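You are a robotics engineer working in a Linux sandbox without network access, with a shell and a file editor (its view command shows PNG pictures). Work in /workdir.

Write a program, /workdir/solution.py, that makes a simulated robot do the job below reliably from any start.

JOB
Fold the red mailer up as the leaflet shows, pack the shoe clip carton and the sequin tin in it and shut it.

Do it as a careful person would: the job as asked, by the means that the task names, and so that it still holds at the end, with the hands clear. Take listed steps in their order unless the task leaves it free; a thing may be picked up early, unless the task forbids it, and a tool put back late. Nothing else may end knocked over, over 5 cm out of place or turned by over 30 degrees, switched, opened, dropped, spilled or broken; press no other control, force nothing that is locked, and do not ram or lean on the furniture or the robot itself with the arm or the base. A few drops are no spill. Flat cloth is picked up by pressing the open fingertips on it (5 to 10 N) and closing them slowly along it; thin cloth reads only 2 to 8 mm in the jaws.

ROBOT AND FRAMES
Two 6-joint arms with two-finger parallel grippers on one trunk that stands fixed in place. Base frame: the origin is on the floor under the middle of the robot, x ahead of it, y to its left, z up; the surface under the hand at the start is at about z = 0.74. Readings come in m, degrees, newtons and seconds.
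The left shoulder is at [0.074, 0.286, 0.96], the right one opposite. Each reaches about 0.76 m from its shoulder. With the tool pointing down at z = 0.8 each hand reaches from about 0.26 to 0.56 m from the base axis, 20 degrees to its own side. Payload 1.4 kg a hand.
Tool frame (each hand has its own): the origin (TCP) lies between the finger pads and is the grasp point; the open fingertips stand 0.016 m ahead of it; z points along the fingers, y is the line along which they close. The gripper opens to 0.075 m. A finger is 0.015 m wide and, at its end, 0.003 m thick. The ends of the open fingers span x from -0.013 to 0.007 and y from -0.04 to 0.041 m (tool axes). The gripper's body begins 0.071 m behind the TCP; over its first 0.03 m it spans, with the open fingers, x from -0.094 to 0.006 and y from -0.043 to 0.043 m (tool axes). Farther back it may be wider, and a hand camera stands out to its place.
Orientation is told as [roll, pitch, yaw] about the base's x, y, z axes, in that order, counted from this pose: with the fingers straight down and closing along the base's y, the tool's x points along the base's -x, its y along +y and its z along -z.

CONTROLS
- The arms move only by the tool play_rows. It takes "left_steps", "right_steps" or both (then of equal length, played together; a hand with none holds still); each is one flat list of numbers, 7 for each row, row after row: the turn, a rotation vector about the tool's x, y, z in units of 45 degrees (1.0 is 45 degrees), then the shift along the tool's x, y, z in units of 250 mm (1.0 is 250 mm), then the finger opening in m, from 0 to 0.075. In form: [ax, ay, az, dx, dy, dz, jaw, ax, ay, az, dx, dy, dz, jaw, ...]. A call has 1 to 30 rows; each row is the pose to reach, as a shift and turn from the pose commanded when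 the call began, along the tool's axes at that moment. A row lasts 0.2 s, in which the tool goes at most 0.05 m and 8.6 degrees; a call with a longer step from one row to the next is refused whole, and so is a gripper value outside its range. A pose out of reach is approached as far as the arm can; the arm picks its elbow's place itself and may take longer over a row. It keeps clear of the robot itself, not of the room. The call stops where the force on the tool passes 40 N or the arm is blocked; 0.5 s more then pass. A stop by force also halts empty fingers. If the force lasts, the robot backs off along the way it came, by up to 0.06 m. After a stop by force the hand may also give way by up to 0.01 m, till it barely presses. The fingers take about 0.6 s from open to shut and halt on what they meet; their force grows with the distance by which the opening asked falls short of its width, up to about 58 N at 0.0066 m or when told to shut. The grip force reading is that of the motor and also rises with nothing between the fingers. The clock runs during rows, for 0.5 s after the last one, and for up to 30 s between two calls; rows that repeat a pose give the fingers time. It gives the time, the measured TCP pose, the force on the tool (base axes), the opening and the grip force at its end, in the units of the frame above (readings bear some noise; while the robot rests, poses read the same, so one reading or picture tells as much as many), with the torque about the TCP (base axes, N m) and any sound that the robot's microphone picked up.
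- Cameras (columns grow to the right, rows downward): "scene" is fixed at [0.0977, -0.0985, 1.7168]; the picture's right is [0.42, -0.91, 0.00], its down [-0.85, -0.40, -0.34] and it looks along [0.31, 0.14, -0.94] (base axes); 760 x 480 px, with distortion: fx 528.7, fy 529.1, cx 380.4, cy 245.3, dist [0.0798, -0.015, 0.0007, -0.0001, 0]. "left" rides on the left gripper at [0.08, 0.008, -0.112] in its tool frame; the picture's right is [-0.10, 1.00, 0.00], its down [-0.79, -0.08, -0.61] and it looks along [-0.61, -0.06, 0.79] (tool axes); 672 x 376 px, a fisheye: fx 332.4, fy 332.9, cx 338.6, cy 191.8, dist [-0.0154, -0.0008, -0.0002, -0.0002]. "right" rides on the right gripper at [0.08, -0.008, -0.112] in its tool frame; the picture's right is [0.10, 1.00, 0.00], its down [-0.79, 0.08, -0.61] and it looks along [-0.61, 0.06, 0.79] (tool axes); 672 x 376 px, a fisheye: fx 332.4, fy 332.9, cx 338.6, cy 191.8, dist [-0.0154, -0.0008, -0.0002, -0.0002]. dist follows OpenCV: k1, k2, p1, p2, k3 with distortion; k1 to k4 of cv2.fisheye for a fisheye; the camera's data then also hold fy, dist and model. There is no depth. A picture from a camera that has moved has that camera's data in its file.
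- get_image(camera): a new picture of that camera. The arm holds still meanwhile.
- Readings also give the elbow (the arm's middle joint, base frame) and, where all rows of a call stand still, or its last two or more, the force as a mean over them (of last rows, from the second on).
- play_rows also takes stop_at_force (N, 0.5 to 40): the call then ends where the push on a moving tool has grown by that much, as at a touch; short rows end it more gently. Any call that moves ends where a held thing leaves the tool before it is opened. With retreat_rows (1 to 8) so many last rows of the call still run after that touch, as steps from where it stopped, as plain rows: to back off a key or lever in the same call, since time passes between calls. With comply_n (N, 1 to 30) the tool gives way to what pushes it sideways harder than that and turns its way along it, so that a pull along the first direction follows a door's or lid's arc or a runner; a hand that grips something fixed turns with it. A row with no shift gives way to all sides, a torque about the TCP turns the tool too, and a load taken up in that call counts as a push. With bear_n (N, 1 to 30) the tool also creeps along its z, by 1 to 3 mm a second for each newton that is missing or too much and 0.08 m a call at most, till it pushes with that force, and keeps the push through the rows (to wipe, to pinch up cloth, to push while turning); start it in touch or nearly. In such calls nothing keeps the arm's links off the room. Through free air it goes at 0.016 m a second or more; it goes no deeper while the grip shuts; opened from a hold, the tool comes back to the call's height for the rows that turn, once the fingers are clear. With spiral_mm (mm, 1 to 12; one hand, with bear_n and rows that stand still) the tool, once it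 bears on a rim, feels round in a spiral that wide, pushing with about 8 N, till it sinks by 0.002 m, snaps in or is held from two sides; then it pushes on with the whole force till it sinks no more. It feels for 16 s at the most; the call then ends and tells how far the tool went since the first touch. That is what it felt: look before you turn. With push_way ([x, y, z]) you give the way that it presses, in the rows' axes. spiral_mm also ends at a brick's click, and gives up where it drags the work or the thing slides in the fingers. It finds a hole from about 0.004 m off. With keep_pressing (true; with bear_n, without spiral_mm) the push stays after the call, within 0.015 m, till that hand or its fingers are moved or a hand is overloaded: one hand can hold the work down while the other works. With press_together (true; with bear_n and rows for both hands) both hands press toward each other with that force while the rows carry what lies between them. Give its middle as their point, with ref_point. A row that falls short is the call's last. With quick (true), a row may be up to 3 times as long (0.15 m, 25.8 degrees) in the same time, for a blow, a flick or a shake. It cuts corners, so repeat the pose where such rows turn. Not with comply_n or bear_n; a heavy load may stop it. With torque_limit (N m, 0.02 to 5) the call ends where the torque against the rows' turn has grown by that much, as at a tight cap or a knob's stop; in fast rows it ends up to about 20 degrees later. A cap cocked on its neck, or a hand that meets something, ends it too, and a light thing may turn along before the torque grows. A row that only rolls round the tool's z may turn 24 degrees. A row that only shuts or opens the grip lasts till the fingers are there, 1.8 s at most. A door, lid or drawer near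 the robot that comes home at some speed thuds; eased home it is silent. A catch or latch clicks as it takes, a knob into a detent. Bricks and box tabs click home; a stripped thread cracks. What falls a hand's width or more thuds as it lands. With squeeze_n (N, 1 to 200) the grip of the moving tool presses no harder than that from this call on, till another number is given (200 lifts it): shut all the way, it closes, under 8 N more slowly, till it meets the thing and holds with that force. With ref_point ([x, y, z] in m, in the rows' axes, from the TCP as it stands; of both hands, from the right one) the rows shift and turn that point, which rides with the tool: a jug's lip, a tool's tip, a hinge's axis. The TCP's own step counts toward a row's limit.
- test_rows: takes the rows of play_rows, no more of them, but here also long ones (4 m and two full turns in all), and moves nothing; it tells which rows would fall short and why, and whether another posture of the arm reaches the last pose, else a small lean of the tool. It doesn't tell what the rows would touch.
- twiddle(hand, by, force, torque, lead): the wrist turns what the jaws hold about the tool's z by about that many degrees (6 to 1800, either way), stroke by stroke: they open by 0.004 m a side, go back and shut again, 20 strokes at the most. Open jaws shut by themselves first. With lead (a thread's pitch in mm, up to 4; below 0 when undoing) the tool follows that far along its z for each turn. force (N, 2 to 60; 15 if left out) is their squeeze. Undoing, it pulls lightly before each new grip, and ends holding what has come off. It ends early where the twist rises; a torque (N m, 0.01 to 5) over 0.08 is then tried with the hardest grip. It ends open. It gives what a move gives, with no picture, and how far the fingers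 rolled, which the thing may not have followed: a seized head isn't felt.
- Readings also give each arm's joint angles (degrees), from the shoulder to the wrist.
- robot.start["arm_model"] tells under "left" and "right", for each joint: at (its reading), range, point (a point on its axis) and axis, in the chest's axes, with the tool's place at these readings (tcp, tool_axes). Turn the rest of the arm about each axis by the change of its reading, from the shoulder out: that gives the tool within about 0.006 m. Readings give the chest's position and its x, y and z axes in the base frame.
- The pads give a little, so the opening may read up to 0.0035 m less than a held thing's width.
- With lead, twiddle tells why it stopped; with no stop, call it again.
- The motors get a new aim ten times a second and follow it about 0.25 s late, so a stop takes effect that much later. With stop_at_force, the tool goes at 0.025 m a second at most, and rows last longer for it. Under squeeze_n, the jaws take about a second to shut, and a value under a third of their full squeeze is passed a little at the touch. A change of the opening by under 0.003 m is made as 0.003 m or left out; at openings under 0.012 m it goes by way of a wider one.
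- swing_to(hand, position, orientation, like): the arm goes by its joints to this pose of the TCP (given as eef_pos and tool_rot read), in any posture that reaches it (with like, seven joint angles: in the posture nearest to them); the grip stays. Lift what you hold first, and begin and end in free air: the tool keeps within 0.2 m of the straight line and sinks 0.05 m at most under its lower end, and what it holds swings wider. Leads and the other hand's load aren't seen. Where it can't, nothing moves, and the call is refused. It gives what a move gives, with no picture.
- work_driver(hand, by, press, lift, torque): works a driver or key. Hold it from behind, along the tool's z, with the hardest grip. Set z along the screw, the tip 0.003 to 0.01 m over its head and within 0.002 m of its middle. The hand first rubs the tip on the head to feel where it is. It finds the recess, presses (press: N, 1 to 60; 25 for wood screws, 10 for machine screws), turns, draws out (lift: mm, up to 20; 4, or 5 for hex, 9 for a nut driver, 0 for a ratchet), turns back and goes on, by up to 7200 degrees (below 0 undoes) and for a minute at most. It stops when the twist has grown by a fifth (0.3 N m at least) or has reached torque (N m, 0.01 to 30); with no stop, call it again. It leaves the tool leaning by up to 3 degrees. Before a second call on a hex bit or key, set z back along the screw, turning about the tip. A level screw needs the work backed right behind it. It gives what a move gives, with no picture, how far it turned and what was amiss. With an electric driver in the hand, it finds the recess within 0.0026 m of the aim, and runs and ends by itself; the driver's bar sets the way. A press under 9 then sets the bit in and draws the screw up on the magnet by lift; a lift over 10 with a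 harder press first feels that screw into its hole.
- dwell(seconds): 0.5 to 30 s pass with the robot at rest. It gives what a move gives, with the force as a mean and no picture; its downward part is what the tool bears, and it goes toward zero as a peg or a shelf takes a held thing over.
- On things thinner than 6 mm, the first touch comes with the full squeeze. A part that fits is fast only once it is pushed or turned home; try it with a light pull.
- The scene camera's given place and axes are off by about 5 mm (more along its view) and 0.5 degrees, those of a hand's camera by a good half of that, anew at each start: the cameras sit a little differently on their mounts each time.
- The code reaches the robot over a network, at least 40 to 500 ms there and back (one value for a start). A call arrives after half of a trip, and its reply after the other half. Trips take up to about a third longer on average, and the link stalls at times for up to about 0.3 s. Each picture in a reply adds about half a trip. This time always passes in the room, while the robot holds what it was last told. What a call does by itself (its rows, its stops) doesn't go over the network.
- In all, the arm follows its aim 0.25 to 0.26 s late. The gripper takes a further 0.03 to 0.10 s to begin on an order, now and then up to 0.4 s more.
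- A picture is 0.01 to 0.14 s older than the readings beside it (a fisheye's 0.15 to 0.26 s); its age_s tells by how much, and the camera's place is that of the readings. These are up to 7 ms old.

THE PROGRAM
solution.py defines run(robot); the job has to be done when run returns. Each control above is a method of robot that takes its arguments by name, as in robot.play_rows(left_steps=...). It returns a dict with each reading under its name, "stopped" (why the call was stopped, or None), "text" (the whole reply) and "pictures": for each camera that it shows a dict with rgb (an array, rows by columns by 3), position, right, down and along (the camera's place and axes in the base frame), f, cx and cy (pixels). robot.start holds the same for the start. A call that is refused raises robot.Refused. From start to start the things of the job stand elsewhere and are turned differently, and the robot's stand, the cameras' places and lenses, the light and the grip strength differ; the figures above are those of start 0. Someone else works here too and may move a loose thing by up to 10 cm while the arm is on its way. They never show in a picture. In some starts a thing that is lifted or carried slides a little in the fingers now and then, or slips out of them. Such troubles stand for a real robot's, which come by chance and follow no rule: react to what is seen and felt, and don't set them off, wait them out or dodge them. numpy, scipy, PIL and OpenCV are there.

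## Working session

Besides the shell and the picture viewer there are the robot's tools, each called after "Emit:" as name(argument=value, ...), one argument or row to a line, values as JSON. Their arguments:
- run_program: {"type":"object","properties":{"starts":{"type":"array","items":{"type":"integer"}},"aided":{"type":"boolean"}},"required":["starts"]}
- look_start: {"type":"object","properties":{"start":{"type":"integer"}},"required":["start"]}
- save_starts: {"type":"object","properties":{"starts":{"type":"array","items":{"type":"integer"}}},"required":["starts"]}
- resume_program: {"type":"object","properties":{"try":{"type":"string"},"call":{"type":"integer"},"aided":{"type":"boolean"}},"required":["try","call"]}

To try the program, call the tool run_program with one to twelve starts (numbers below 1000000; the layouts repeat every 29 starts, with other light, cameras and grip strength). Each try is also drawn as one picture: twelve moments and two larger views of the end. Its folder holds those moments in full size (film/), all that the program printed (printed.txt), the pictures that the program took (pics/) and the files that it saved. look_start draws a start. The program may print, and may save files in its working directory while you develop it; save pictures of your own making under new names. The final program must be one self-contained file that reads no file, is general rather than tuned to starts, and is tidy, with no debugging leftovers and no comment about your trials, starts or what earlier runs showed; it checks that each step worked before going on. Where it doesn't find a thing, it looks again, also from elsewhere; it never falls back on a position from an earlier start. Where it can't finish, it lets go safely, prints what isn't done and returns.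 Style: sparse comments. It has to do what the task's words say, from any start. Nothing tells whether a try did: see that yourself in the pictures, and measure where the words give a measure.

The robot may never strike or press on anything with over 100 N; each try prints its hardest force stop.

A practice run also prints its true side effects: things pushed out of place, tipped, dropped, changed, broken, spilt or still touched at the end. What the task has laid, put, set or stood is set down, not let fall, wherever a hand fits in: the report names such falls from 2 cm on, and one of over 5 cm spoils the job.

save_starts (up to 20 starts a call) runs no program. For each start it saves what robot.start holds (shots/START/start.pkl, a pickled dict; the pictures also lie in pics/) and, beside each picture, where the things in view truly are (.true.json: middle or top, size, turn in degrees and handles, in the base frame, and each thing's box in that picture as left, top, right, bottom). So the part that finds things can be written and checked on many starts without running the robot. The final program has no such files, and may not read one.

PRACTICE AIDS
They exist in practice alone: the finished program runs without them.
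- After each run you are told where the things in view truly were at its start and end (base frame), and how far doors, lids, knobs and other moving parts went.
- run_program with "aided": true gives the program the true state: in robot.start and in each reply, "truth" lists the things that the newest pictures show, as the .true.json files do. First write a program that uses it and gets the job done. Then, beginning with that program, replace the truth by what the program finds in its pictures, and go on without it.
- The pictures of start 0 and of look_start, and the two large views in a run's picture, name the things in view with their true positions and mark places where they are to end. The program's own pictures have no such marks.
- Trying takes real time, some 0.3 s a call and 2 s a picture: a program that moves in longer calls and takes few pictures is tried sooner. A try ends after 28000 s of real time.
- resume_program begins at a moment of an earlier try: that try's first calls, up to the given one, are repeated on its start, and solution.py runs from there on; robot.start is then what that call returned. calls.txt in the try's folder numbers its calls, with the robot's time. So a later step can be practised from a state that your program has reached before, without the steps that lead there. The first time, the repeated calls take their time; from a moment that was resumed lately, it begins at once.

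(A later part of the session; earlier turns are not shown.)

```bash
cd /workdir && cat src/d_fold.py
```

```text
class Folder(Hands):
    """From the flat blank to the open box."""

    def __init__(self, robot):
        super().__init__(robot)
        self.locked = set()

    def survey(self):
        """Find the flat blank."""
        belief = self.belief
        for arm in self.arms:
            self.anchor(arm)
        for x, y, back in VANTAGES:
            self.go({arm: [self.fixed(arm, vec(x, y, 200), hand(0, back, 5), OPEN)] for arm in self.arms}, 36, hold=2)
            views = [self.shoot(arm) for arm in (None, *self.arms)]
            found = [belief.search([view], reach=100) for view in views]
            areas = [view.overlap(unfold(x[:3], x[3:])) for view, x in zip(views, found)]
            if max(areas) > 35e3:
                belief.reset(belief.PLACE, found[np.argmax(areas)][:3], [15, 15, 4])
                return
        raise Failed('the mailer is nowhere to be seen')

    def calibrate(self, *poses):
        """Learn the arms' and cameras' errors from pictures of the flat blank."""
        belief = self.belief
        x, y = np.clip(belief.place[:2], [360, -90], [440, 90])
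        for u, v, height, yaw, lean, toward in poses:
            paths = {}
            for arm in self.arms:
                w = self.fixed(arm, vec(x + u, y * arm.side + v, height), stance(yaw, lean, toward), OPEN)
                paths[arm] = [To(w.p + 10 * Z, w.R, OPEN), To(w.p, step=5)]
            self.go(paths, hold=2)
            for arm in self.arms:
                self.learn(arm)
            for view in [self.shoot(arm) for arm in self.arms]:
                belief.absorb(view)
        belief.absorb(self.shoot(None))

    def near(self, goal, by):
        return np.abs((self.belief.place - goal) * [1, 1, 3]).max() < by

    def drag(self, goal):
        """Slide the blank to another place under two fingertips."""
        def shape(arm, t):
            x, y, yaw = start + (goal - start) * t / length
            w = self.fixed(arm, vec(x, y * arm.side, 3) + rot(Z, yaw * arm.side) @ (118 * Y), stance(0, 20, 125), 0)
            w.load = vec(0, 0, -7, 0, 0, 0)
            return w, np.eye(3), {}

        start, length = self.belief.place.copy(), 1
        for arm in self.arms:
            w = shape(arm, 0)[0]
            self.travel(arm, To(w.p + 45 * Z, w.R, 0), hold=1)
        self.look(*self.arms)
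        start = self.belief.place.copy()
        length = np.linalg.norm((goal - start) * [1, 1, 2])
        self.go({arm: [To(w.p + 9 * Z, step=10), To(w.p, step=4), w] for arm in self.arms for w in shape(arm, 0)[:1]}, hold=1)
        stops = [*np.linspace(0, length, int(length // 40) + 3), length, length]
        self.sweep({arm: partial(shape, arm) for arm in self.arms}, stops, limit=vec(6, 6, 0))
        self.go({arm: self.lift_off(arm, 40) for arm in self.arms})
        self.belief.reset(self.belief.PLACE, goal, [6, 6, 3])

    def front_wall(self, pusher):
        holder = self.other(pusher)
        if self.angle(pusher, 'front') < 8:
            self.prise(holder, (-36.5, 40), -X, hand(-90), (7, 14, 21, 28, 35))
            self.wait(3)
            self.let_go(holder)
            self.expect(holder, {'front': 14})
        R = hand(-92, 23, 46)

        def shape(t):
            r, over = keyed(t, (70, 58.5, 13), (100, 47, 0))
            moment, skew = keyed(t, (14, 380, 35), (36, 380, 25), (70, 300, 8), (100, 270, 0), (135, 270, -15),
                                 (150, 420, -15))
            moment *= np.clip((t - rest) / 22, 0, 1)
            T = rot(Y, t)
            edge = vec(-51.5, 55, CARD / 2) + T @ [-r, 0, -CARD / 2]
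            tip = edge + min(over, (edge[2] - 11) / -R[2, 2]) * R[:, 2]
            return To(tip + 25 * R[:, 1], R, 50, moment / r * T @ [sin(skew) / cos(skew), 0, 1]), T, {'front': t}

        self.hold(holder, 12, 15, hand(-30, -16, 38), 0, 20)
        rest = self.angle(pusher, 'front')
        w, = unloaded(shape, rest)
        self.travel(pusher, To(w.p + [0, 10, 45], R, OPEN), hold=2)
        self.look(pusher, doubtful=['front'])
        rest = self.angle(pusher, 'front')
        self.demand(rest > 6, 'the front wall has not stayed up')
        w, = unloaded(shape, rest)
        self.go({pusher: [To(w.p + [-11, 0, 22], jaw=50), To(w.p + [-10, 0, 0], step=5)]})
        self.settle(pusher)
        self.sweep({pusher: shape}, beyond(rest, 25, 38, 55, 78, 102, 125, 142, 150))
        self.wait(3)
        self.go({pusher: unloaded(shape, 140, 120, 100, 75)}, 12)
        self.expect(holder, {'front': 85})
        self.go({pusher: [behind(self.aim(pusher), 50)], holder: self.lift_off(holder)})

    def back_wall(self, lifter):
        """Raise the back wall by the lid, then bend it well over so that it stays upright."""
        holder = self.other(lifter)

        def lift(t, rest=0):
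            r, v, sweep, toe, moment, skew = keyed(
                t, (0, 100, 62, -32, -20, 0, 0), (12, 101, 61, -22, -22, 380, 0), (30, 103, 59, -6, -23, 380, 0),
                (45, 104, 58, 7, -19, 340, 0), (70, 104, 58, 20, -6, 270, 0), (90, 104, 58, 24, 4, 270, 0),
                (120, 100, 58, 22, 14, 270, 8))
            T = rot(Y, -t)
            R = aimed(slant(T, sweep, toe), -rot(Y, -min(t, 21 + 0.7 * t))[:, 2])
            tip = np.maximum(vec(51.5, v, CARD / 2) + T @ [r, 0, -CARD / 2], [-99, 0, 3.3])
            moment *= np.clip((t - rest) / (rest + 1), 0, 1)
            return To(tip - OPEN / 2 * R[:, 1], R, OPEN, moment / r * T @ [-sin(skew), 0, 1]), T, {'back': t}

        def shove(t):
            r, v, sweep, toe, moment, skew = keyed(
                t, (52, 100, 58, 27, 0, 0, 0), (66, 100, 55, 25, 2, 0, 0), (90, 85, 50, 25, 10, 110, 5),
                (120, 56, 45, 25, 26, 265, 18), (140, 52, 45, 18, 38, 400, 18), (150, 52, 45, 14, 42, 480, 15))
            T = rot(Y, -t)
            way = slant(T, sweep, toe)
            R = aimed(way, np.cross(way, T[:, 2]))
            tip = vec(51.5, v, CARD / 2) + T @ [r, 0, -CARD / 2] - 6 * R[:, 0]
            return To(tip, R, 0, moment / r * T @ [-sin(skew), 0, 1]), T, {'back': t}

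        rest = self.angle(lifter, 'back')
        if rest < 18:
            w, = unloaded(lift, 0)
            beside = w.p - 62 * w.R[:, 2] * [1, 1, 0]
            self.travel(lifter, To(beside + 25 * Z, w.R, OPEN))
            self.go({lifter: [To(beside + 3 * Z)]}, 8, hold=1)
            if rest < 7:
                self.prise(holder, (37.5, 92), X, hand(-90, 0, 22), [6], squeeze=17)
                self.expect(holder, {'back': 9})
            self.go({lifter: [To(w.p + 2 * Z)]}, 14, hold=1)
            if rest < 7:
                self.let_go(holder)
            self.hold(holder, 6, 62, hand(-95, 0, 28), 0, 20)
            self.sweep({lifter: lift}, [0, 15, 35, 60, 80], limit=1.5)
            self.go({lifter: unloaded(lift, 70, 50, 28)}, 16)
            self.expect(holder, {'back': 40})
            self.go({holder: self.lift_off(holder)})
        elif rest < 50:
            w, = unloaded(lift, rest - 10)
            self.travel(lifter, behind(w, 62))
            self.go({lifter: [w]}, 14)
        self.hold(holder, 0, 190, hand(-90, 0, 30), OPEN, 18)
        if rest < 50:
            self.look(holder, None, doubtful=['back'])
            rest = self.angle(lifter, 'back')
            self.demand(rest > 15, 'the back wall has not come up')
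            self.sweep({lifter: partial(lift, rest=rest)}, beyond(rest - 10, 35, 62, 80, 98, 114), limit=1.5)
            self.go({lifter: unloaded(lift, 104, 90, 74, 58)}, 16)
            self.expect(holder, {'back': 60})
            self.go({lifter: [behind(self.aim(lifter), 90)]})
        w, = unloaded(shove, min(52, self.angle(lifter, 'back') - 6))
        self.travel(lifter, behind(w, 70))
        self.go({lifter: [w]}, 16)
        self.sweep({lifter: shove}, [55, 85, 108, 128, 140, 146])
        self.wait(2)
        self.go({lifter: unloaded(shove, 135, 120, 105, 90, 72)}, 16)
        self.expect(holder, {'back': 80})
        self.go({lifter: [behind(self.aim(lifter), 80)], holder: self.lift_off(holder)})

    def grip_front(self, arm):
        lean = max(90 - self.angle(arm, 'front'), 0)
        at = vec(-51.5 - 46 * sin(lean), 38, 46)
        self.travel(arm, To(at + 34 * Z, hand(-90, lean, 54), 45))
        self.go({arm: [To(at)]}, 12, hold=1)
        self.settle(arm)
        self.demand(self.shut(arm, 25) < 6, 'the front wall is not between the fingers')

    def carry(self, arm, goal):
        """Slide the mailer to another place by the wall in the hand."""
        w = self.aim(arm)
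        self.belief.reset(self.belief.PLACE, goal, [4, 4, 2])
        self.go({arm: [To(w.p + Z, w.R, load=0 * Z)]}, 8, hold=1)
        self.go({arm: [To(w.p, load=-3 * Z)]}, 8, hold=1)

    def release(self, arm, jaw=35):
        self.go({arm: [To(load=0 * Z), To(jaw=jaw), To(), To(), behind(self.aim(arm), 45)]}, 15)

    def shift(self, goal, arm):
        self.grip_front(arm)
        self.carry(arm, goal)
        self.release(arm)

    def ear(self, arm, wall):
        name, ahead = 'left %s ear' % wall, 1 if wall == 'back' else -1
        upright, rest = self.angle(arm, wall), self.angle(arm, name)
        ends = min(upright + 3, 88)
        stances = {'back': [(0, 0, 0, 57), (25, -10, 26, 56), (45, -40, 40, 48), (65, -72, 38, 48), (90, -82, 30, 48)],
                   'front': [(0, -90, 11, 43), (90, -90, 6, 47), (145, -90, -8, 48)]}[wall]

        def shape(t, farther=0):
            # The fingertips spiral down and outward, so that their friction draws the wall upright.
            lean, height, reach = keyed(t, (0, upright, 82, 30), (70, 88, 76, 33), (115, ends, 75, 33))
            moment = np.interp(t - rest, [0, 15, 35, 80], [0, 60, 80, 80])
            return against(name, (height * ahead, 85 + reach + farther), hand(*keyed(t, *stances)),
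                           {wall: lean, name: t}, moment)

        w, T, _ = shape(rest)
        w = To(w.p - 8 * T[:, 2], w.R, 0)
        self.travel(arm, behind(w, 35))
        self.go({arm: [w]}, 10)
        self.sweep({arm: shape}, beyond(rest, 30, 60, 90, 120, 146), limit=1)
        self.wait(2)
        back = unloaded(lambda t: shape(t, 3), 135, 120, 100, 78)
        self.expect(arm, {name: 80})
        self.go({arm: back + [To(back[-1].p + 20 * Y), behind(To(back[-1].p + 20 * Y, back[-1].R), 20)]}, 14)

    def ears(self, arm):
        holder = self.other(arm)
        self.grip_front(holder)
        self.carry(holder, BOX_PLACE)
        for wall in 'back', 'front':
            if self.angle(arm, 'left %s ear' % wall) < EAR_IN:
                self.park(arm)
                self.look(arm, doubtful=['back'])
                self.ear(arm, wall)
        self.park(arm)
        self.release(holder)

    def prise_side(self, arm):
        self.prise(arm, (-28, 137.5), Y, hand(0, 18, 0), (7, 14, 21, 28, 35), 15)
        self.wait(2)
        self.let_go(arm)
        self.expect(arm, {'left inner': 17})

    def steady(self, arm):
        """Take the back wall by its ear and hold it upright."""
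        def shape(t, ear=90):
            T = rot(Y, 90 - t)
            at = vec(51.5, 85, CARD / 2) + T @ [-30 * sin(ear), 30 * cos(ear), 18]
            return To(at, T @ hand(0, 42, 0), load=np.interp(t, [80, 96], [0, -7]) * Z)

        rest = self.angle(arm, 'back')
        w = shape(rest, self.angle(arm, 'left back ear'))
        self.travel(arm, behind(To(w.p, w.R, 36), 55))
        self.go({arm: [To(w.p)]}, 12, hold=1)
        self.demand(1 < self.shut(arm, 20) < 12, 'the ear is not between the fingers')
        self.go({arm: [shape(t) for t in np.linspace(rest, 96, 4)[1:]] if arm.width < 6 else [To(load=-5 * Z)]}, 8, hold=1)
        self.expect(arm, {'back': 88, 'left back ear': 90})

    def flap(self, outer, top, inner, reach):
        """A point on the outside of the inner wall, the wall's axes (normal last) and the angles."""
        angles = {'left outer': outer, 'left top': top, 'left inner': inner}
        return *outside('left inner', (-18, 154.1 + reach), angles), angles

    def raise_side(self, arm):
        rest = [self.angle(arm, 'left ' + name) for name in ('outer', 'top', 'inner')]

        def shape(t):
            bend = np.interp(t, [0, 30], [0, 11])
            tip, T, angles = self.flap(rest[0] + t, rest[1] + bend, rest[2] + bend, 38)
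            R = hand(0, 0, np.interp(t, [0, 40, 80], [69, 62, 52]))
            return To(tip - 25 * R[:, 1], R, 50, np.interp(t, [0, 30], [0, 2]) * T[:, 2]), T, angles

        self.hold(self.other(arm), -10, 32, hand(0, 22, 8), 0, 14)
        R = hand(0, 0, 69)
        self.travel(arm, To(vec(-18, 222, 25) - 25 * R[:, 1], R, 50))
        self.go({arm: [To(vec(-18, 222, 8) - 25 * R[:, 1])]}, 6)
        self.settle(arm)
        self.go({arm: [To(vec(-18, 220, 3.3) - 25 * R[:, 1]), To(vec(-18, 192, 3.8) - 25 * R[:, 1])]}, 6)
        self.sweep({arm: shape}, [0, 15, 35, 60, 80], limit=1)
        back = unloaded(shape, 65, 50, 35, 20)
        self.expect(arm, {'left outer': 35, 'left top': rest[1] + 2, 'left inner': rest[2] + 2}, 6)
        self.go({arm: back + [behind(back[-1], 35)]}, 16)
        self.go({self.other(arm): self.lift_off(self.other(arm), 30)})

    def roll_side(self, arm):
        rest = [self.angle(arm, 'left ' + name) for name in ('outer', 'top', 'inner')]
        start, bent = sum(rest), rest[1] + rest[2]

        def shape(t):
            outer = np.interp(t, [start, start + 50, 115 + bent], [rest[0], rest[0] + 28, 90])
            fold = t - outer
            tip, T, angles = self.flap(outer, fold / 2, fold / 2, 37)
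            out, back = keyed(t, (60, 52, 10), (130, 50, 18), (155, 30, 22), (180, 18, 24), (210, 4, 24), (240, 0, 24))
            R = hand(0, back, out)
            tip = tip + np.interp(t, [150, 220], [3, 0]) * R[:, 1] + 6 * sin(back) * max(0, -T[2, 2]) * Z
            jaw = np.clip((91 - tip[1]) / R[1, 1], 12, 50) if t > 180 else 50
            push = np.interp(t, [start, start + 50, 115 + bent, 145 + bent], [0, 2, 2, 4.5]) * T[:, 2]
            return To(tip + jaw / 2 * R[:, 1], R, jaw, push if t < 180 else -4 * Z), T, angles

        w, T, _ = shape(start)
        self.travel(arm, To(w.p - 22 * T[:, 2], w.R, 50))
        self.sweep({arm: shape}, [start, start + 25] + [t for t in range(105, 186, 20) if t > start + 35], limit=1.5)
        self.sweep({arm: shape}, [185, 220, 260], limit=0)

    def pinch_side(self, arm):
        self.go({arm: [To(jaw=30), To(), To(vec(-12, 80, 12), load=0 * Z)]}, 6, hold=1)
        self.demand(self.shut(arm, 28) < 12 or self.shut(arm, 50) < 12, 'the inner wall does not go home')
        self.go({arm: [To(jaw=40), To(), To(), behind(self.aim(arm), 62)]}, 15)
        self.expect(arm, {'left outer': 90, 'left top': 80, 'left inner': 99, 'left front ear': 90, 'left back ear': 90}, 1)

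    def click_side(self, arm):
        """Press on the top of the double wall until its tab clicks into the slot."""
        self.travel(arm, To(vec(-4, 82, 82), hand(-90, 12, 10), 0))
        self.go({arm: [To(vec(-4, 82, 70))]}, 6)
        self.settle(arm)
        self.go({arm: [To(vec(-4, 82, 62))]}, 4)
        for push in 6, 11, 15, 19, 23:
            self.go({arm: [To(load=-push * Z)]}, hold=2)
            if 'click' in self.heard:
                self.locked.add(arm)
                break
        self.go({arm: self.lift_off(arm, 30)})

    def lock_side(self, arm):
        holder = self.other(arm)
        self.steady(holder)
        self.heard = ''
        if self.angle(arm, 'left top') + self.angle(arm, 'left inner') < 150:
            self.roll_side(arm)
        else:
            self.travel(arm, To(vec(-35, 80, 72), hand(0, 24, 0), 36))
        self.pinch_side(arm)
        self.click_side(arm)
        self.park(arm)
        self.release(holder)
```

```bash
cd /workdir && cat src/e_pack.py; cat w/d24.py
```

```text
class Packer(Folder):
    """From the open box to the shut one."""

    def find(self, name, first=0):
        """Look for an item from one place after another."""
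        for x, y, back in np.roll(VANTAGES, -first, 0):
            for arm in self.arms:
                self.travel(arm, self.fixed(arm, vec(x, y, 200), hand(0, back, 5), 0), hold=1)
            for cameras in self.arms, [None]:
                score, *spot = max(self.shoot(arm).spot(name, (430, 0), 560) for arm in cameras)
                if score > 0.33:
                    return vec(*spot)
        raise Failed('the %s is nowhere to be seen' % name)

    def grip_at(self, arm, spot, yaw, lean):
        return self.fixed(arm, vec(spot[0], spot[1] * arm.side, 4 + 5 * abs(sin(lean))), rot(Z, yaw) @ hand(0, lean), OPEN)

    def ease(self, arm, w):
        """How comfortable a waypoint is for the arm."""
        w = self.world(arm, w)
        q, miss = arm.solve(w.p, w.R, HOME)
        margin = np.degrees(np.minimum(q - arm.limits[:, 0], arm.limits[:, 1] - q)).min()
        room = self.room(arm, [arm.solve(w.p + 25 * Z, w.R, q)[0]], [w.jaw])[0]
        return min(margin, 18) + min(np.degrees(q[2]), 70) + min(room, 15) + 8 * w.R[1, 0] * arm.side - 10 * miss

    def take(self, name, leans):
        """Grip an item and lift it a little. Returns the arm and its lean."""
        for attempt in range(5):
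            spot = self.spots.pop(name) if name in self.spots else self.find(name, attempt)
            arm = self.left if spot[1] > 0 else self.right
            yaws = (-70, -40, 0) if name == 'tin' else wrap(spot[2] * arm.side + vec(0, 180))
            yaw, lean = max(((yaw, lean) for yaw in yaws for lean in leans),
                            key=lambda way: self.ease(arm, self.grip_at(arm, spot, *way)) - abs(way[1] - leans[0]) / 4)
            w = self.grip_at(arm, spot, yaw, lean)
            self.travel(arm, To(w.p + 50 * Z, w.R, OPEN), hold=2)
            score, *seen = self.shoot(arm).spot(name, spot, 130)
            turn = 0 if name == 'tin' else wrap(2 * (seen[2] * arm.side - yaw)) / 2
            if score > 0.33:
                self.spots[name] = vec(*seen)
                if np.linalg.norm(seen[:2] - spot[:2]) < 25 and abs(turn) < 13:
                    break
        else:
            raise Failed('the %s is not where it seemed to be' % name)
        w = self.grip_at(arm, seen, yaw + turn, lean)
        self.go({arm: [To(w.p + 24 * Z, w.R)]}, 10)
        self.settle(arm, within=2)
        self.go({arm: [w]}, 8, hold=1)
        self.settle(arm, within=2)
        del self.spots[name]
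        self.demand(abs(self.shut(arm, 14) - WIDTHS[name]) < 5, 'the %s is not between the fingers' % name)
        self.go({arm: [To(w.p + 10 * Z, step=8), To(w.p + 22 * Z)]})
        return arm, lean

    def berth(self, arm):
        """A place for an item beside the room that the folding takes."""
        poses = unfold(self.belief.place, self.belief.angles)
        edge = max((PANELS[name].outline @ R[1] * arm.side).max() + t[1] * arm.side for name, (R, t) in poses.items())
        return vec(410, max(385, edge + 62) * arm.side)

    def set_down(self, arm, name, lean):
        spot = self.berth(arm)
        w = self.grip_at(arm, spot, -40, lean)
        self.go({arm: [To(w.p + 22 * Z, w.R)]}, 20)
        self.settle(arm, within=3)
        self.go({arm: [To(w.p + Z)]}, 8, hold=1)
        self.go({arm: [To(jaw=OPEN), To(), To(), To(w.p + 20 * Z, step=10), To(w.p + 50 * Z)]}, hold=1)
        score, *seen = self.shoot(arm).spot(name, spot, 130)
        self.demand(score > 0.33, 'the %s is not where it was set down' % name)
        self.spots[name] = vec(*seen)

    def set_aside(self, name):
        for _ in range(4):
            try:
                if name not in self.spots:
                    self.spots[name] = self.find(name)
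                x, y, _ = self.spots[name]
                if abs(y) > 365 and np.hypot(x - 410, abs(y) - 400) < 50:
                    return
                arm, lean = self.take(name, (0, 15, -15, 30, -30))
                self.set_down(arm, name, lean)
            except Failed as failure:
                self.recover(failure)
        raise Failed('the %s cannot be set aside' % name)

    def put_in(self, arm, name, lean, floor):
        R = hand(-90, 13, lean)
        p = vec(10, 0, floor + 11 + 5 * abs(sin(lean)))
        self.go({arm: [To(vec(-5, 215, 40), R), To(vec(-10, 170, 100)), To(vec(-10, 0, 100))]}, 24)
        self.go({arm: [To(vec(2, 0, 76))]}, 10)
        self.settle(arm)
        self.demand(arm.width > 30, 'the %s has slipped' % name)
        self.go({arm: [To(p)]}, 8, hold=1)
        self.settle(arm, within=2)
        self.go({arm: [To(jaw=arm.width + 9), To(), To(), To(p + [-4, 0, 30], step=8), To(vec(-8, 0, 105))]}, 15, hold=1)

    def inside(self, spot):
        return (np.abs(rot(Z, -self.belief.place[2])[:2, :2] @ (spot[:2] - self.belief.place[:2])) < [45, 72]).all()

    def pack(self, name, floor):
        for _ in range(4):
            try:
                arm, lean = self.take(name, (15, 0, 30))
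                self.put_in(arm, name, lean, floor)
                score, *seen = self.shoot(arm).spot(name, self.belief.place, 100, floor)
                self.park(arm)
                if score > 0.2 and self.inside(vec(*seen)):
                    return
            except Failed as failure:
                self.recover(failure)
            self.inspect(self.left)
            self.spots[name] = self.find(name)
            if self.inside(self.spots[name]):
                del self.spots[name]
                return
        raise Failed('the %s does not get into the mailer' % name)

    def hold_front(self, arm, place):
        """Have the other hand bring the box to a place and hold it down there."""
        holder = self.other(arm)
        self.grip_front(holder)
        self.carry(holder, place)
        self.go({holder: [To(load=-10 * Z)]})
        self.look(arm)

    def wing(self, arm):
        name = 'left wing'
        self.hold_front(arm, (417, 0, 0))
        rest, back, lid = (self.angle(arm, n) for n in (name, 'back', 'lid'))
        stances = (0, -90, 0, 62), (60, -90, 10, 62), (120, -90, 35, 58), (165, -90, 48, 41)

        def shape(t):
            moment = np.interp(t - rest, [0, 15, 35, 80], [0, 110, 160, 170])
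            give = np.interp(t, [0, 30, 90, 160, 180], [0, 6, 2, -6, -8])
            return against(name, (162, 77.2 + 38), hand(*keyed(t, *stances)),
                           {'back': back, 'lid': lid + give, name: t}, moment)

        w, T, _ = shape(rest)
        w = To(w.p - 10 * T[:, 2], w.R, 0)
        self.travel(arm, behind(w, 35))
        self.go({arm: [w]}, 10)
        self.sweep({arm: shape}, beyond(rest, 30, 60, 90, 120, 145, 165, 180), limit=1.5)
        self.wait(2)
        back = unloaded(shape, 150, 130, 110, 88)
        self.expect(arm, {name: 93})
        self.go({arm: back + [To(back[-1].p + 20 * Y), behind(To(back[-1].p + 20 * Y, back[-1].R), 20)]}, 14)
        self.park(arm)
        self.release(self.other(arm))

    def tuck(self, arm):
        """Take the tuck flap by its faces and turn it about its crease while the lid gives way backward."""
        self.hold_front(arm, (440, 0, 0))
        back, lid, rest = (self.angle(arm, name) for name in ('back', 'lid', 'tuck'))

        def shape(t):
            tuck, lean, on_tuck, on_lid = keyed(
                t, (0, rest, lid, 0, 0), (14, rest + 14, lid, 260, 0), (45, 45, -6, 270, 150), (70, 70, -16, 280, 250),
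                (124, 124, -47, 280, 280), (160, 95, -22, 0, 0), (185, 72, -8, 0, 0), (200, 58, 6, -60, -150))
            angles = {'back': back, 'lid': lean, 'tuck': tuck}
            tip, T = outside('tuck', (234, 9), angles)
            push = (on_tuck + on_lid) / 100 * vec(cos(lean), 0, sin(lean))
            R = hand(-90, back + lean + tuck - 90, 38)
            return To(tip + CARD / 2 * T[:, 2], R, 0, np.r_[push, np.cross(T @ [-24, 0, 0], push) - on_tuck * Y]), T, angles

        w, = unloaded(shape, 0)
        self.travel(arm, To(w.p + 42 * Z + 20 * Y, w.R, 40))
        self.go({arm: [To(w.p)]}, 12, hold=1)
        self.settle(arm)
        self.demand(self.shut(arm, 45) < 6, 'the tuck flap is not between the fingers')
        self.sweep({arm: shape}, [0, 20, 45, 70, 97, 124])
        self.wait(2)
        self.sweep({arm: shape}, [124, 185, 200], limit=0)
        self.expect(arm, {'tuck': 60, 'lid': -1}, 5)
        p = self.aim(arm).p
        self.go({arm: [To(jaw=30, load=0 * Z), To(), To(), To(p + [5, 25, 10]), To(p + [10, 100, 14])]}, 15)
        self.park(arm)
        self.carry(self.other(arm), CLOSING_PLACE)
        self.release(self.other(arm))

    def close(self, front):
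        """One hand bends the tuck flap in from the front while the other brings the lid down from behind."""
        rear = self.other(front)
        lid, tuck = self.angle(front, 'lid'), self.angle(front, 'tuck')

        def angles(t):
            least, bent = keyed(t, (0, lid, tuck), (8, lid + 5, max(tuck + 10, 76)), (16, lid + 12, max(tuck + 15, 87)),
                                (32, 25, 99), (48, 42, 114), (64, 56, 118), (80, 67, 112))
            return {'back': 90, 'lid': max(least, lid + min(t, 8) / 2), 'tuck': bent}

        def on_tuck(t):
            reach, lean, moment = keyed(t, (0, 32, 18, 0), (8, 33, 18, 30), (16, 34, 20, 75), (32, 35, 24, 155),
                                        (48, 36, 28, 230), (64, 35, 31, 250), (80, 24, 32, 170))
            return against('tuck', (210 + reach, 0), hand(-68, lean, 30), angles(t), moment)

        def on_lid(t):
            reach, lean, moment = keyed(t, (16, 48, -30, 0), (32, 39, -25, 50), (48, 32, -20, 170), (64, 32, -16, 230),
                                        (80, 32, -16, 250))
            return against('lid', (110.2 + reach, 0), hand(-20, lean, 45), angles(t), moment)

        behind_lid, = unloaded(on_lid, 16)
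        self.travel(rear, To(behind_lid.p + [36, 10, 15], behind_lid.R, 0))
        w, T, _ = on_tuck(0)
        self.travel(front, To(w.p - 28 * T[:, 2], w.R, 0))
        self.go({front: [To(w.p - 10 * T[:, 2])], rear: [To(behind_lid.p + 22 * X)]}, 8)
        self.settle(front, rear, within=2)
        self.sweep({front: on_tuck}, [0, 0, 8, 16], limit=1.5)
        self.go({rear: [behind_lid]}, 8)
        self.sweep({front: on_tuck, rear: on_lid}, range(16, 81, 8), limit=2.5)
        self.expect(front, {'lid': 75, 'tuck': 100})
        p = self.aim(front).p
        self.go({front: [To(p + [-8, 0, 4], load=0 * Z), To(p + [-10, 8, 45], hand(-68, 24, 30)), To(vec(-32, 12, 112))]}, 8)
        self.go({front: [To(vec(-32, 12, 80), load=-2 * Z)]}, 8)
        self.go({rear: [To(load=0 * Z), To(self.aim(rear).p + [12, 5, 25])]}, 12)
        self.go({front: [To(vec(-34, 12, 63), load=-4 * Z), To(load=-7 * Z), To(load=-10 * Z)]}, 6, hold=2)
        self.wait(2)
        self.expect(front, {'lid': 91, 'tuck': 88})
        self.go({front: self.lift_off(front, 50)})


class Job(Packer):
    def prepare(self):
        self.survey()
        self.calibrate((20, 130, 120, 0, 10, 90), (60, 120, 90, 30, 35, 110), (-20, 110, 60, -30, 45, 80),
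                       (-40, 135, 70, -85, 5, 90))
        for name in WIDTHS:
            self.set_aside(name)
        self.inspect(self.left)
        self.lay_out(8)
        self.calibrate((40, 130, 50, -10, 25, 170), (50, 125, 80, 20, 35, 110), (-20, 115, 55, -45, 45, 80),
                       (-40, 135, 60, -85, 5, 90))

    def lay_out(self, by):
        self.repeat(lambda arm: self.drag(BLANK_PLACE), self.left, lambda: self.near(BLANK_PLACE, by), tries=4)

    def bring(self, place, arm):
        self.repeat(partial(self.shift, place), arm, lambda: self.near(place, 22))

    def raise_walls(self):
        for step, arm, name in (self.front_wall, self.right, 'front'), (self.back_wall, self.left, 'back'):
            self.lay_out(18)
            self.repeat(step, arm, lambda: self.angle(arm, name) > 70, [name], tries=4)

    def turn_ears_in(self):
        names = 'left back ear', 'left front ear'
        for arm in self.arms:
            self.repeat(self.ears, arm, lambda: min(self.angle(arm, name) for name in names) > EAR_IN,
                        ['front', 'back', *names])

    def fold_sides(self):
        names = 'left outer', 'left top', 'left inner'
        for arm in self.arms:
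            self.bring(BOX_PLACE, self.other(arm))
            self.repeat(self.prise_side, arm, lambda: sum(self.angle(arm, name) for name in names) > 9, names[2:])
            self.repeat(self.raise_side, arm, lambda: self.angle(arm, names[0]) > 22, names[::2])
            self.repeat(self.lock_side, arm, lambda: arm in self.locked, names)

    def pack_items(self):
        self.bring(BOX_PLACE, self.right)
        self.pack('carton', CARD)
        self.inspect(self.left)
        self.pack('tin', CARD + 17)
        self.inspect(self.left)

    def bend_flaps(self):
        for arm in self.arms:
            self.repeat(self.wing, arm, lambda: self.angle(arm, 'left wing') > 78, ['lid', 'left wing'])
        self.repeat(self.tuck, self.left, lambda: self.angle(self.left, 'tuck') > 42, ['lid', 'tuck'])

    def shut_lid(self):
        self.bring(CLOSING_PLACE, self.right)
        self.repeat(self.close, self.right, lambda: self.angle(self.right, 'lid') > 84, ['lid'])

    def stages(self):
        return [('laying the blank out', self.prepare), ('raising the front and back walls', self.raise_walls),
                ('turning the ears in', self.turn_ears_in), ('folding the side walls', self.fold_sides),
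                ('packing the carton and the tin', self.pack_items), ('bending the wings and the tuck flap', self.bend_flaps),
                ('shutting the lid', self.shut_lid)]
exec(open('w/dry.py').read())
A=dict(fr=89,ba=89,lfe=89,lbe=89,rfe=89,rbe=89,lo=90,lt=90,li=90,ro=90,rt=90,ri=90)
for p in (412,0,25),:
  print(p); g=Dry((435,10,0),lw=100,rw=95,tu=60,**A); g.grip_front(R); g.carry(R,p); g.release(R); g.close(R,L); g.park()
```

```bash
cd /workdir && cat src/b_vis.py
```

```text
CARD = 2.7
STEPS = np.array([(1, 0, 0), (0, 1, 0), (0, 0, 0.5), (0.7, 0.7, 0), (0.7, -0.7, 0)])


class Panel:
    """One flat part of the blank: u runs toward the lid, v to the left."""

    def __init__(self, name, parent, pivot, outward, outline, cuts):
        self.name, self.parent = name, parent
        self.pivot = np.array([*pivot, 0.0])
        self.axis = np.cross([*outward, 0.0], Z)
        self.outline = np.array([[*p, 0.0] for p in outline])
        ends = np.roll(self.outline, -1, 0)
        along = ends - self.outline
        self.normals = np.cross(along, Z) / np.linalg.norm(along, axis=1)[:, None]
        self.normals *= np.sign(((self.outline - self.outline.mean(0)) * self.normals).sum(1))[:, None]
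        points, normals, cut = [], [], []
        for a, d, n, kind in zip(self.outline, along, self.normals, cuts):
            count = int(np.linalg.norm(d) / 4) if kind != '-' else 0
            points += [a + d * (i + 0.5) / count for i in range(count)]
            normals += [n] * count
            cut += [kind == 'c'] * count
        self.rim, self.rim_normals = np.reshape(points, (-1, 3)), np.reshape(normals, (-1, 3))
        self.cut = np.array(cut, bool)
        self.contour = np.concatenate([np.linspace(a, b, int(np.linalg.norm(b - a) / 40) + 1, endpoint=False)
                                       for a, b in zip(self.outline, ends)])


def make_panels():
    def both(half):
        return half + [(u, -v) for u, v in half[::-1]]

    panels = [
        Panel('base', None, (0, 0), (1, 0), both([(-51.5, 88.2), (51.5, 88.2)]), 'ffff'),
        Panel('front', 'base', (-51.5, 0), (-1, 0), both([(-110, 11), (-110, 85), (-51.5, 85)]), 'cfffc-'),
        Panel('back', 'base', (51.5, 0), (1, 0), both([(51.5, 85), (110.2, 85)]), 'ffff'),
        Panel('lid', 'back', (110.2, 0), (1, 0), both([(110.2, 77.2), (210, 77.2)]), 'fff-'),
        Panel('tuck', 'lid', (210, 0), (1, 0), both([(210, 72.4), (245, 72.1), (257, 65.3), (263, 52)]), 'ccccccc-')]
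    for s, side in (1, 'left '), (-1, 'right '):
        def add(name, parent, v, outline, cuts):
            parent = parent if parent in ('base', 'front', 'back', 'lid') else side + parent
            panels.append(Panel(side + name, parent, (0, s * v), (0, s), [(u, s * w) for u, w in outline], cuts))

        ear = [(54.5, 85), (55.8, 132.2), (92, 132.2), (106.7, 108), (108.2, 85)]
        add('front ear', 'front', 85, [(-u, v) for u, v in ear], 'cccc-')
        add('back ear', 'back', 85, ear, 'cccc-')
        add('outer', 'base', 88.2, [(-52.4, 88.2), (-52.4, 147.3), (52.4, 147.3), (52.4, 88.2)], 'cfc-')
        add('top', 'outer', 147.3, [(-48, 147.3), (-48, 154.1), (48, 154.1), (48, 147.3)], 'cfc-')
        add('inner', 'top', 154.1, [(-47.8, 154.1), (-45.8, 211.4), (-11, 211.4), (11, 211.4), (45.8, 211.4),
                                    (47.8, 154.1)], 'cc-cc-')
        add('wing', 'lid', 77.2, [(113, 77.2), (114, 82), (124, 101), (138, 116.8), (160, 126.5), (186, 126.5),
                                  (203, 77.2)], '-ccccc-')
    return {panel.name: panel for panel in panels}


PANELS = make_panels()
CREASES = list(PANELS)[1:]


def unfold(place, angles):
    """The pose (R, t) of every panel, for the base's place (x, y, yaw) and the creases' angles."""
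    poses = {'base': (rot(Z, place[2]), np.array([place[0], place[1], TABLE + CARD / 2]))}
    for name, angle in zip(CREASES, angles):
        panel = PANELS[name]
        R, t = poses[panel.parent]
        turned = R @ rot(panel.axis, angle)
        poses[name] = turned, t + (R - turned) @ panel.pivot
    return poses


def hand_hulls(p, R, jaw, side):
    """Convex parts of a hand, as corner points."""
    def block(xs, ys, zs):
        return [(x, y, z) for x in xs for y in ys for z in zs]

    parts = [block((-94, 6), (-43, 43), (-75, -96)), block((-73, -15), (-29, 29), (-96, -200)),
             block((64, 98), (8 * side - 16, 8 * side + 16), (-122, -156)) + block((0,), (-10, 10), (-125, -145))]
    for s in (-1, 1):
        y = s * jaw / 2
        parts.append(block((-5, 6), (y, y + 3 * s), (0,)) + block((-50, 6), (y, y + 11 * s), (-40,))
                     + block((-80, 6), (y, y + 22 * s), (-65, -75)))
    return [p + np.array(part) @ R.T for part in parts]


class View:
    APEX = np.array([[6.0, -39.6, -0.2], [6.0, 39.6, -0.2]])

    def __init__(self, picture, arm=None):
        self.data, self.arm, self.rgb = picture, arm, picture['rgb']
        if arm:
            self.q, self.width = arm.q - PLAY * arm.lead, arm.width
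        self.given = np.array(picture['position']) * 1e3, Rotation.from_matrix(
            np.array([picture['right'], picture['down'], picture['along']]).T).as_matrix()
        image = self.rgb.astype(np.float32) + 6
        self.redness = np.clip(3 * (0.72 - image[..., 1] / image[..., 0]), 0, 1)
        self.colour = np.log(image)
        self.light = self.colour[..., 0].copy()
        wooden = (image[..., 0] > 1.25 * image[..., 2]) & (image[..., 0] > 70)
        self.evidence = np.where(self.redness > 0.6, 1, np.where(wooden, -1, -0.3)).astype(np.float32)

    def camera(self, errors):
        if self.arm:
            return self.arm.camera(*self.arm.pose(self.q, errors), errors)
        return self.given[0] + errors[:3], exp(errors[3:]) @ self.given[1]

    def lens(self, q):
        d = self.data
        k = d['dist']
        if d['model'] == 'fisheye':
            r = np.hypot(q[..., 0], q[..., 1]) + 1e-12
            t = np.arctan2(r, q[..., 2])
            t2 = t * t
            s = t * (1 + t2 * (k[0] + t2 * (k[1] + t2 * (k[2] + t2 * k[3])))) / r
            x, y = q[..., 0] * s, q[..., 1] * s
        else:
            z = np.maximum(q[..., 2], 1.0)
            a, b = q[..., 0] / z, q[..., 1] / z
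            r2 = np.minimum(a * a + b * b, 2.0)
            s = 1 + r2 * (k[0] + r2 * (k[1] + r2 * k[4]))
            x = a * s + 2 * k[2] * a * b + k[3] * (r2 + 2 * a * a)
            y = b * s + k[2] * (r2 + 2 * b * b) + 2 * k[3] * a * b
        return np.stack([d['f'] * x + d['cx'], d['fy'] * y + d['cy']], -1)

    def project(self, points):
        return self.lens((points - self.c) @ self.C)

    def apexes(self, errors):
        c, C = self.arm.camera(np.zeros(3), np.eye(3), errors)
        return self.lens((self.APEX - c) @ C)

    def fingertips(self):
        """Pixels of the two open fingertips, or None."""
        if not self.arm or self.width < OPEN - 1:
            return None
        found = []
        for x, y in np.round(self.apexes(np.zeros(23))).astype(int):
            patch = cv2.resize(self.rgb[y - 28:y + 32, x - 28:x + 28].max(2).astype(np.float32),
                               None, fx=4, fy=4, interpolation=cv2.INTER_CUBIC)
            dark, light = np.percentile(patch[-40:], 8), np.percentile(patch[:60], 25)
            labels = cv2.connectedComponents((patch < (dark + light) / 2).astype(np.uint8))[1]
            ys, xs = np.nonzero(labels == np.bincount(labels[-1], minlength=2)[1:].argmax() + 1)
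            if light - dark < 40 or not len(ys):
                return None
            span = xs[ys == ys.min() + 8]
            if ys.min() < 4 or not 0 < len(span) < 50:
                return None
            found.append([x - 28.5 + (span.mean() + 0.5) / 4, y - 28.5 + ys.min() / 4])
        return np.array(found)

    def screen(self, arms):
        """Mark the pixels that the robot's own parts cover."""
        self.covered = np.zeros(self.light.shape, np.uint8)
        ball = np.array([(x, y, z) for x in (-30, 30) for y in (-30, 30) for z in (-30, 30)])
        for arm in arms:
            p, R = arm.pose()
            hulls = hand_hulls(p, R, arm.width, arm.side)
            joints = arm.forward(arm.q)[3]
            if arm is self.arm:
                hulls = hulls[:1] + hulls[3:]
            else:
                hulls += [np.r_[a + ball, b + ball] for a, b in zip(joints[1:5], joints[2:])]
            for hull in hulls:
                hull = ((hull[:, None] + hull) / 2).reshape(-1, 3)
                hull = hull[(hull - self.c) @ self.C[:, 2] > 10]
                if len(hull):
                    cv2.fillConvexPoly(self.covered, cv2.convexHull(self.project(hull).astype(np.int32)), 1)
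        self.covered = cv2.dilate(self.covered, np.ones((9, 9), np.uint8)).astype(np.float32)
        self.evidence *= 1 - self.covered

    def overlap(self, poses):
        """How many square millimetres of the mailer's outline fall on red, less those that do not."""
        contours = [PANELS[name].contour @ R.T + t for name, (R, t) in poses.items()]
        pixels = (8 * self.project(np.concatenate(contours))).astype(np.int32)
        mask = np.zeros(self.light.shape, np.uint8)
        for polygon in np.split(pixels, np.cumsum([len(c) for c in contours])[:-1]):
            cv2.fillPoly(mask, [polygon], 1, shift=3)
        return cv2.mean(self.evidence, mask)[0] * cv2.countNonZero(mask) * self.grain ** 2

    def support(self, poses, names):
        """How many millimetres of these panels' edges are found, less some for those that are not."""
        _, uv, n, _, clear = self.edges(poses, names)
        found = self.contrast(uv, n, clear, np.arange(-2.5, 3)).max(1, initial=0)
        return 4 * ((np.minimum(2 * found, 1) - 0.4) * np.where(clear, 1, 0.4)).sum()

    def spot(self, name, centre, span, floor=0.0):
        """The best match (score, x, y, yaw) for the carton or the tin within span of a place."""
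        steps = np.arange(-span - 80, span + 81, 2.0)
        x, y = np.meshgrid(centre[0] + steps, centre[1] + steps, indexing='ij')
        uv = self.project(np.dstack([x, y, 0 * x + TABLE + floor + (9 if name == 'tin' else 14)])).astype(np.float32)
        r, g, b = np.moveaxis(cv2.remap(self.colour, uv, None, cv2.INTER_LINEAR), -1, 0)
        seen = (cv2.remap(self.covered, uv, None, cv2.INTER_LINEAR, borderValue=1) == 0) & (np.maximum(r, b) > 3.4)
        wood = seen & (r - b > 0.2) & (r - g < 0.45)
        if wood.sum() < 300:
            return 0, *centre[:2], 0
        warm, gold = r - b - np.median((r - b)[wood]), g - b - np.median((g - b)[wood])
        pale, blue, yellow = (np.clip(f, 0, 1).astype(np.float32) * seen
                              for f in (-warm / 0.2 - 0.3, -warm / 0.3 - 2, gold / 0.25 - 1))
        u, v = np.mgrid[-76:77:2, -76:77:2]

        def mean(image, region):
            return cv2.matchTemplate(image, (region / region.sum()).astype(np.float32), cv2.TM_CCORR)

        def match(yaw):
            a, c = np.tensordot(rot(Z, -yaw)[:2, :2], [u, v], 1)
            if name == 'tin':
                out = np.hypot(a, c) - 27
                score = mean(blue, out < 0) - mean(pale, (out > 9) & (out < 25))
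            else:
                out = np.maximum(abs(a) - 47.5, abs(c) - 24)
                score = mean(pale - blue, (out < 0) & (c > -10)) * mean(yellow, (out < 0) & (c < -10)).clip(0)
                score = np.sqrt(score.clip(0)) - 0.6 * mean(pale + yellow, (out > 0) & (out < 16))
            i, j = np.add(np.unravel_index(score.argmax(), score.shape), 38)
            return score.max(), x[i, j], y[i, j], yaw

        if name == 'tin':
            return match(0)
        rough = max(map(match, range(0, 360, 15)))[3]
        return max(map(match, rough + np.arange(-10, 11, 2.5)))

    def edges(self, poses, names):
        """The visible edge points of the red faces, with their pixels and outward pixel normals."""
        P, N, T, owner, cut, edge_on = [], [], [], [], [], []
        for name in names:
            panel, (R, t) = PANELS[name], poses[name]
            facing = (self.c - t - R @ panel.outline.mean(0)) @ R[:, 2]
            P.append((panel.rim + np.sign(facing) * CARD / 2 * Z) @ R.T + t)
            N.append(panel.rim_normals @ R.T)
            T.append(np.cross(R[:, 2], N[-1]))
            owner += [list(PANELS).index(name)] * len(panel.rim)
            cut.append(panel.cut)
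            edge_on += [abs(facing) < 8] * len(panel.rim)
        P, N, T, cut, owner = *map(np.concatenate, (P, N, T, cut)), np.array(owner)
        uv = self.project(P)
        n = (self.project(P + T) - uv)[:, ::-1] * [1, -1]
        n /= np.linalg.norm(n, axis=1)[:, None] + 1e-9
        n *= np.sign(((self.project(P + N) - uv) * n).sum(1))[:, None]
        ray = P - self.c
        far = np.linalg.norm(ray, axis=1)
        across = np.cross(T, ray / far[:, None])
        across *= np.sign((across * N).sum(1))[:, None]
        hidden = self.depth(P - across, poses) < far - 3
        backed = np.isfinite(self.depth(P + 2.5 * across, poses))
        pale = cut & (-(N * ray).sum(1) / far * CARD * self.data['f'] / far > 1.5)
        pixel = np.clip(uv.round().astype(int), 0, np.array(self.light.shape[::-1]) - 1)
        ok = ~hidden & (np.abs(pixel - uv).max(1) < 1) & (self.covered[pixel[:, 1], pixel[:, 0]] == 0)
        ok &= (ray @ self.C[:, 2] > 0) & ~np.array(edge_on)
        return P[ok], uv[ok], n[ok], owner[ok], (pale | ~backed)[ok]

    def depth(self, points, poses):
        """How far the rays through these points run till they meet the mailer."""
        rays = points - self.c
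        rays /= np.linalg.norm(rays, axis=1)[:, None]
        nearest = np.full(len(rays), np.inf)
        for name, panel in PANELS.items():
            R, t = poses[name]
            eye, ways = (self.c - t) @ R, rays @ R
            far = (np.sign(eye[2]) * CARD / 2 - eye[2]) / (ways[:, 2] + 1e-12)
            spot = eye + far[:, None] * ways
            inside = (spot @ panel.normals.T < (panel.outline * panel.normals).sum(1) + 0.3).all(1) & (far > 0)
            nearest = np.where(inside, np.minimum(nearest, far), nearest)
        return nearest

    def contrast(self, uv, n, clear, s):
        """How much each place along the normals looks like the edge of a red face."""
        def sample(image, shift):
            at = uv[:, None] + (s + shift)[..., None] * n[:, None]
            return map_coordinates(image, at[..., ::-1].transpose(2, 0, 1), order=1, cval=np.nan)

        inside, outside = sample(self.redness, -1.2), sample(self.redness, 1.2)
        step = np.abs(sample(self.light, -1.2) - sample(self.light, 1.2))
        score = np.maximum(inside - outside, 0) + ~clear[:, None] * np.minimum(1.5 * step, 0.6) * inside * outside
        return np.nan_to_num(score * (sample(self.covered, 0) == 0))


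class Belief:
    """One Kalman filter for the arms' and cameras' errors, the mailer's place and its creases."""
    SCENE, PLACE, ANGLES = slice(46, 52), slice(52, 55), slice(55, 55 + len(CREASES))
    LOCAL = np.array([0.7, 0.7, 0.5, 0.14, 0.14, 0.14])

    def __init__(self, arms):
        self.arms = arms
        spread = np.r_[0.5, 1.2, 0.7, 4, 2.5, 2.5, 20, 15, 15, 0.7, 1, 3, 3, 3, 0.35, 0.35, 0.35, self.LOCAL]
        self.P = np.diag(np.r_[spread, spread, 5, 5, 7, 0.5, 0.5, 0.5, 10, 10, 3, np.full(len(CREASES), 0.3)] ** 2)
        self.x = np.zeros(len(self.P))
        for arm in arms:
            part = self.part(arm)
            arm.errors = self.x[part]
            H = self.slopes(lambda e: arm.pose(np.radians([25, 35, 90, 55, 85, 0]), e)[0], arm.errors)
            gain = self.P[part, part] @ H.T
            self.P[part, part] -= gain @ np.linalg.solve(H @ gain + 8 ** 2 * np.eye(3), gain.T)
        self.place, self.angles = self.x[self.PLACE], self.x[self.ANGLES]
        self.place[0] = 400

    def part(self, arm):
        return slice(0, 23) if arm is self.arms[0] else slice(23, 46) if arm else self.SCENE

    @staticmethod
    def slopes(function, x):
        zero = function(x)
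        return np.array([(function(x + d) - zero) * 100 for d in np.eye(len(x)) / 100]).T

    def reset(self, index, value, spread):
        self.P[index, :] = self.P[:, index] = 0
        index = np.arange(len(self.x))[index]
        self.x[index], self.P[index, index] = value, np.square(spread)

    def sensitivity(self, view, poses, P, uv, n, owner):
        """How far each edge pixel moves along its normal with each number of the state."""
        g = np.array([((view.project(P + d) - uv) * n).sum(1) * 10 for d in np.eye(3) / 10]).T
        part = self.part(view.arm)

        def camera(e):
            c, C = view.camera(e)
            return np.r_[c, np.radians(log(C @ view.C.T))]

        H = np.zeros((len(P), len(self.x)))
        H[:, part] = -np.c_[g, np.cross(P - view.c, g)] @ self.slopes(camera, self.x[part])
        H[:, self.PLACE] = np.c_[g[:, :2], np.radians(np.cross(P - poses['base'][1], g)[:, 2])]
        for i, name in enumerate(PANELS):
            own = owner == i
            while name != 'base' and own.any():
                panel, (R, t) = PANELS[name], poses[name]
                lever = np.cross(P[own] - t - R @ panel.pivot, g[own]) @ (R @ panel.axis)
                H[own, self.ANGLES.start + CREASES.index(name)] = np.radians(lever)
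                name = panel.parent
        return H

    def prepare(self, view):
        view.c, view.C = view.camera(self.x[self.part(view.arm)])
        view.screen(self.arms)
        view.grain = np.linalg.norm(view.c - [*self.place[:2], TABLE + 30]) / view.data['f']

    def search(self, views, doubtful=(), reach=16):
        """The place and the angles that best explain the red areas, from a wide search."""
        prior = np.r_[self.place, self.angles]
        for view in views:
            view.c, view.C = view.camera(self.x[self.part(view.arm)])

        def worth(x, names=()):
            poses = unfold(x[:3], x[3:])
            away = np.log1p(((x - prior) / 8) ** 2).sum()
            return sum(v.overlap(poses) + (8 * v.support(poses, names) if names else 0) for v in views) - 150 * away

        def climb(x, step):
            best = worth(x)
            while step > 0.9:
                trials = [x + np.r_[step * way, 0 * prior[3:]] for way in np.r_[STEPS, -STEPS]]
                values = [worth(trial) for trial in trials]
                if max(values) > best:
                    x, best = trials[np.argmax(values)], max(values)
                else:
                    step /= 2
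            return x

        starts = [prior + np.r_[a * reach, b * reach, c * reach / 4, 0 * prior[3:]] for a, b, c in np.indices((3, 3, 3)).reshape(3, -1).T - 1]
        x = max((climb(start, 16) for start in sorted(starts, key=worth)[-1 - reach // 30:]), key=worth)
        for span in 150, 25:
            for name in doubtful:
                i = 3 + CREASES.index(name)
                names = [name] + [n for n in CREASES if PANELS[n].parent == name]
                angles = x[i] + np.arange(-span, span + 1, 5 if span > 50 else 2.5)
                trials = [np.r_[x[:i], angle, x[i + 1:]] for angle in angles if -25 < angle < 125]
                x = max(trials + [x], key=lambda trial: worth(trial, names))
            x = climb(x, 4)
        return x

    def update(self, view, guess=None):
        """Fit the state to a picture. Returns the numbers of matched and of expected edge points."""
        part = self.part(view.arm)
        if view.arm:
            self.reset(slice(part.stop - 6, part.stop), 0, self.LOCAL)
        prior, firm = self.x.copy(), np.linalg.inv(self.P)
        base, pull = firm.copy(), np.zeros(len(prior))
        tips = view.fingertips()
        if tips is not None:
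            H = np.zeros((4, len(prior)))
            H[:, part] = self.slopes(lambda e: view.apexes(e).ravel(), prior[part])
            base += H.T @ H
            pull = H.T @ (tips - view.apexes(prior[part])).ravel()
        if guess is not None:
            self.place[:] = guess
        view.c, view.C = view.camera(self.x[part])
        for share in 1, 1, 0.6, 0.4, 0.25, 0.15, 0.08, 0.04, 0, 0:
            poses = unfold(self.place, self.angles)
            P, uv, n, owner, clear = view.edges(poses, PANELS)
            if len(P) < 10:
                self.x[:] = prior
                return 0, 0
            H = self.sensitivity(view, poses, P, uv, n, owner)
            width = np.minimum(2.5 * np.sqrt(((H @ self.P) * H).sum(1)), 45) * share + 3
            s = np.arange(-width.max() - 1, width.max() + 1.1, 0.5)
            score = view.contrast(uv, n, clear, s)
            k = (score * (1 - 0.4 * np.abs(s) / width[:, None]) * (np.abs(s) < width[:, None])).argmax(1)
            k, i = np.clip(k, 1, len(s) - 2), np.arange(len(k))
            a, b, c = score[i, k - 1], score[i, k], score[i, k + 1]
            d = s[k] + 0.5 * np.clip(0.5 * (a - c) / (a - 2 * b + c - 1e-9), -1, 1)
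            trust = (b > 0.2) * np.where(clear, 1, 0.3) / 1.5 ** 2
            change, scale = np.zeros(len(prior)), width / 4
            for _ in range(6):
                w = trust / (1 + ((d - H @ change) / scale) ** 2) / np.maximum(1, scale / 2)
                info = base + H.T @ (H * w[:, None])
                change = np.linalg.solve(info, H.T @ (w * d) + pull - base @ (self.x - prior))
            self.x += change
            view.c, view.C = view.camera(self.x[part])
        self.P = np.linalg.inv(info)
        good = (trust > 0) & (np.abs(d - H @ change) < 1.5)
        return (good & clear).sum(), clear.sum()

    def absorb(self, view):
        """Take in a picture of the mailer at rest, if it fits."""
        x, P = self.x.copy(), self.P.copy()
        matched, expected = self.update(view, self.search([view], reach=30)[:3])
        if matched < max(0.65 * expected, 40):
            self.x[:], self.P = x, P

    def fit(self, views, doubtful=()):
        """Fit the state to pictures, searching more widely while they disagree with it. Tells whether they agree."""
        x, P = self.x.copy(), self.P.copy()
        best = 0, x, P
        for reach in (16, 80) if doubtful else (0, 16, 80):
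            found = self.search(views, doubtful, reach) if reach else x[self.PLACE.start:]
            self.reset(self.PLACE, found[:3], [4, 4, 1.5])
            self.reset(self.ANGLES, found[3:], [4 if name in doubtful else 2 for name in CREASES])
            matched, expected = np.array([self.update(view) for view in views]).T
            share = matched.sum() / max(expected.sum(), 60)
            if share > best[0] and (matched > np.maximum(0.6 * expected, 30)).any():
                best = share, self.x.copy(), self.P
            self.x[:], self.P = x, P.copy()
            if best[0] > 0.8:
                break
        share, self.x[:], self.P = best
        return share > 0
```

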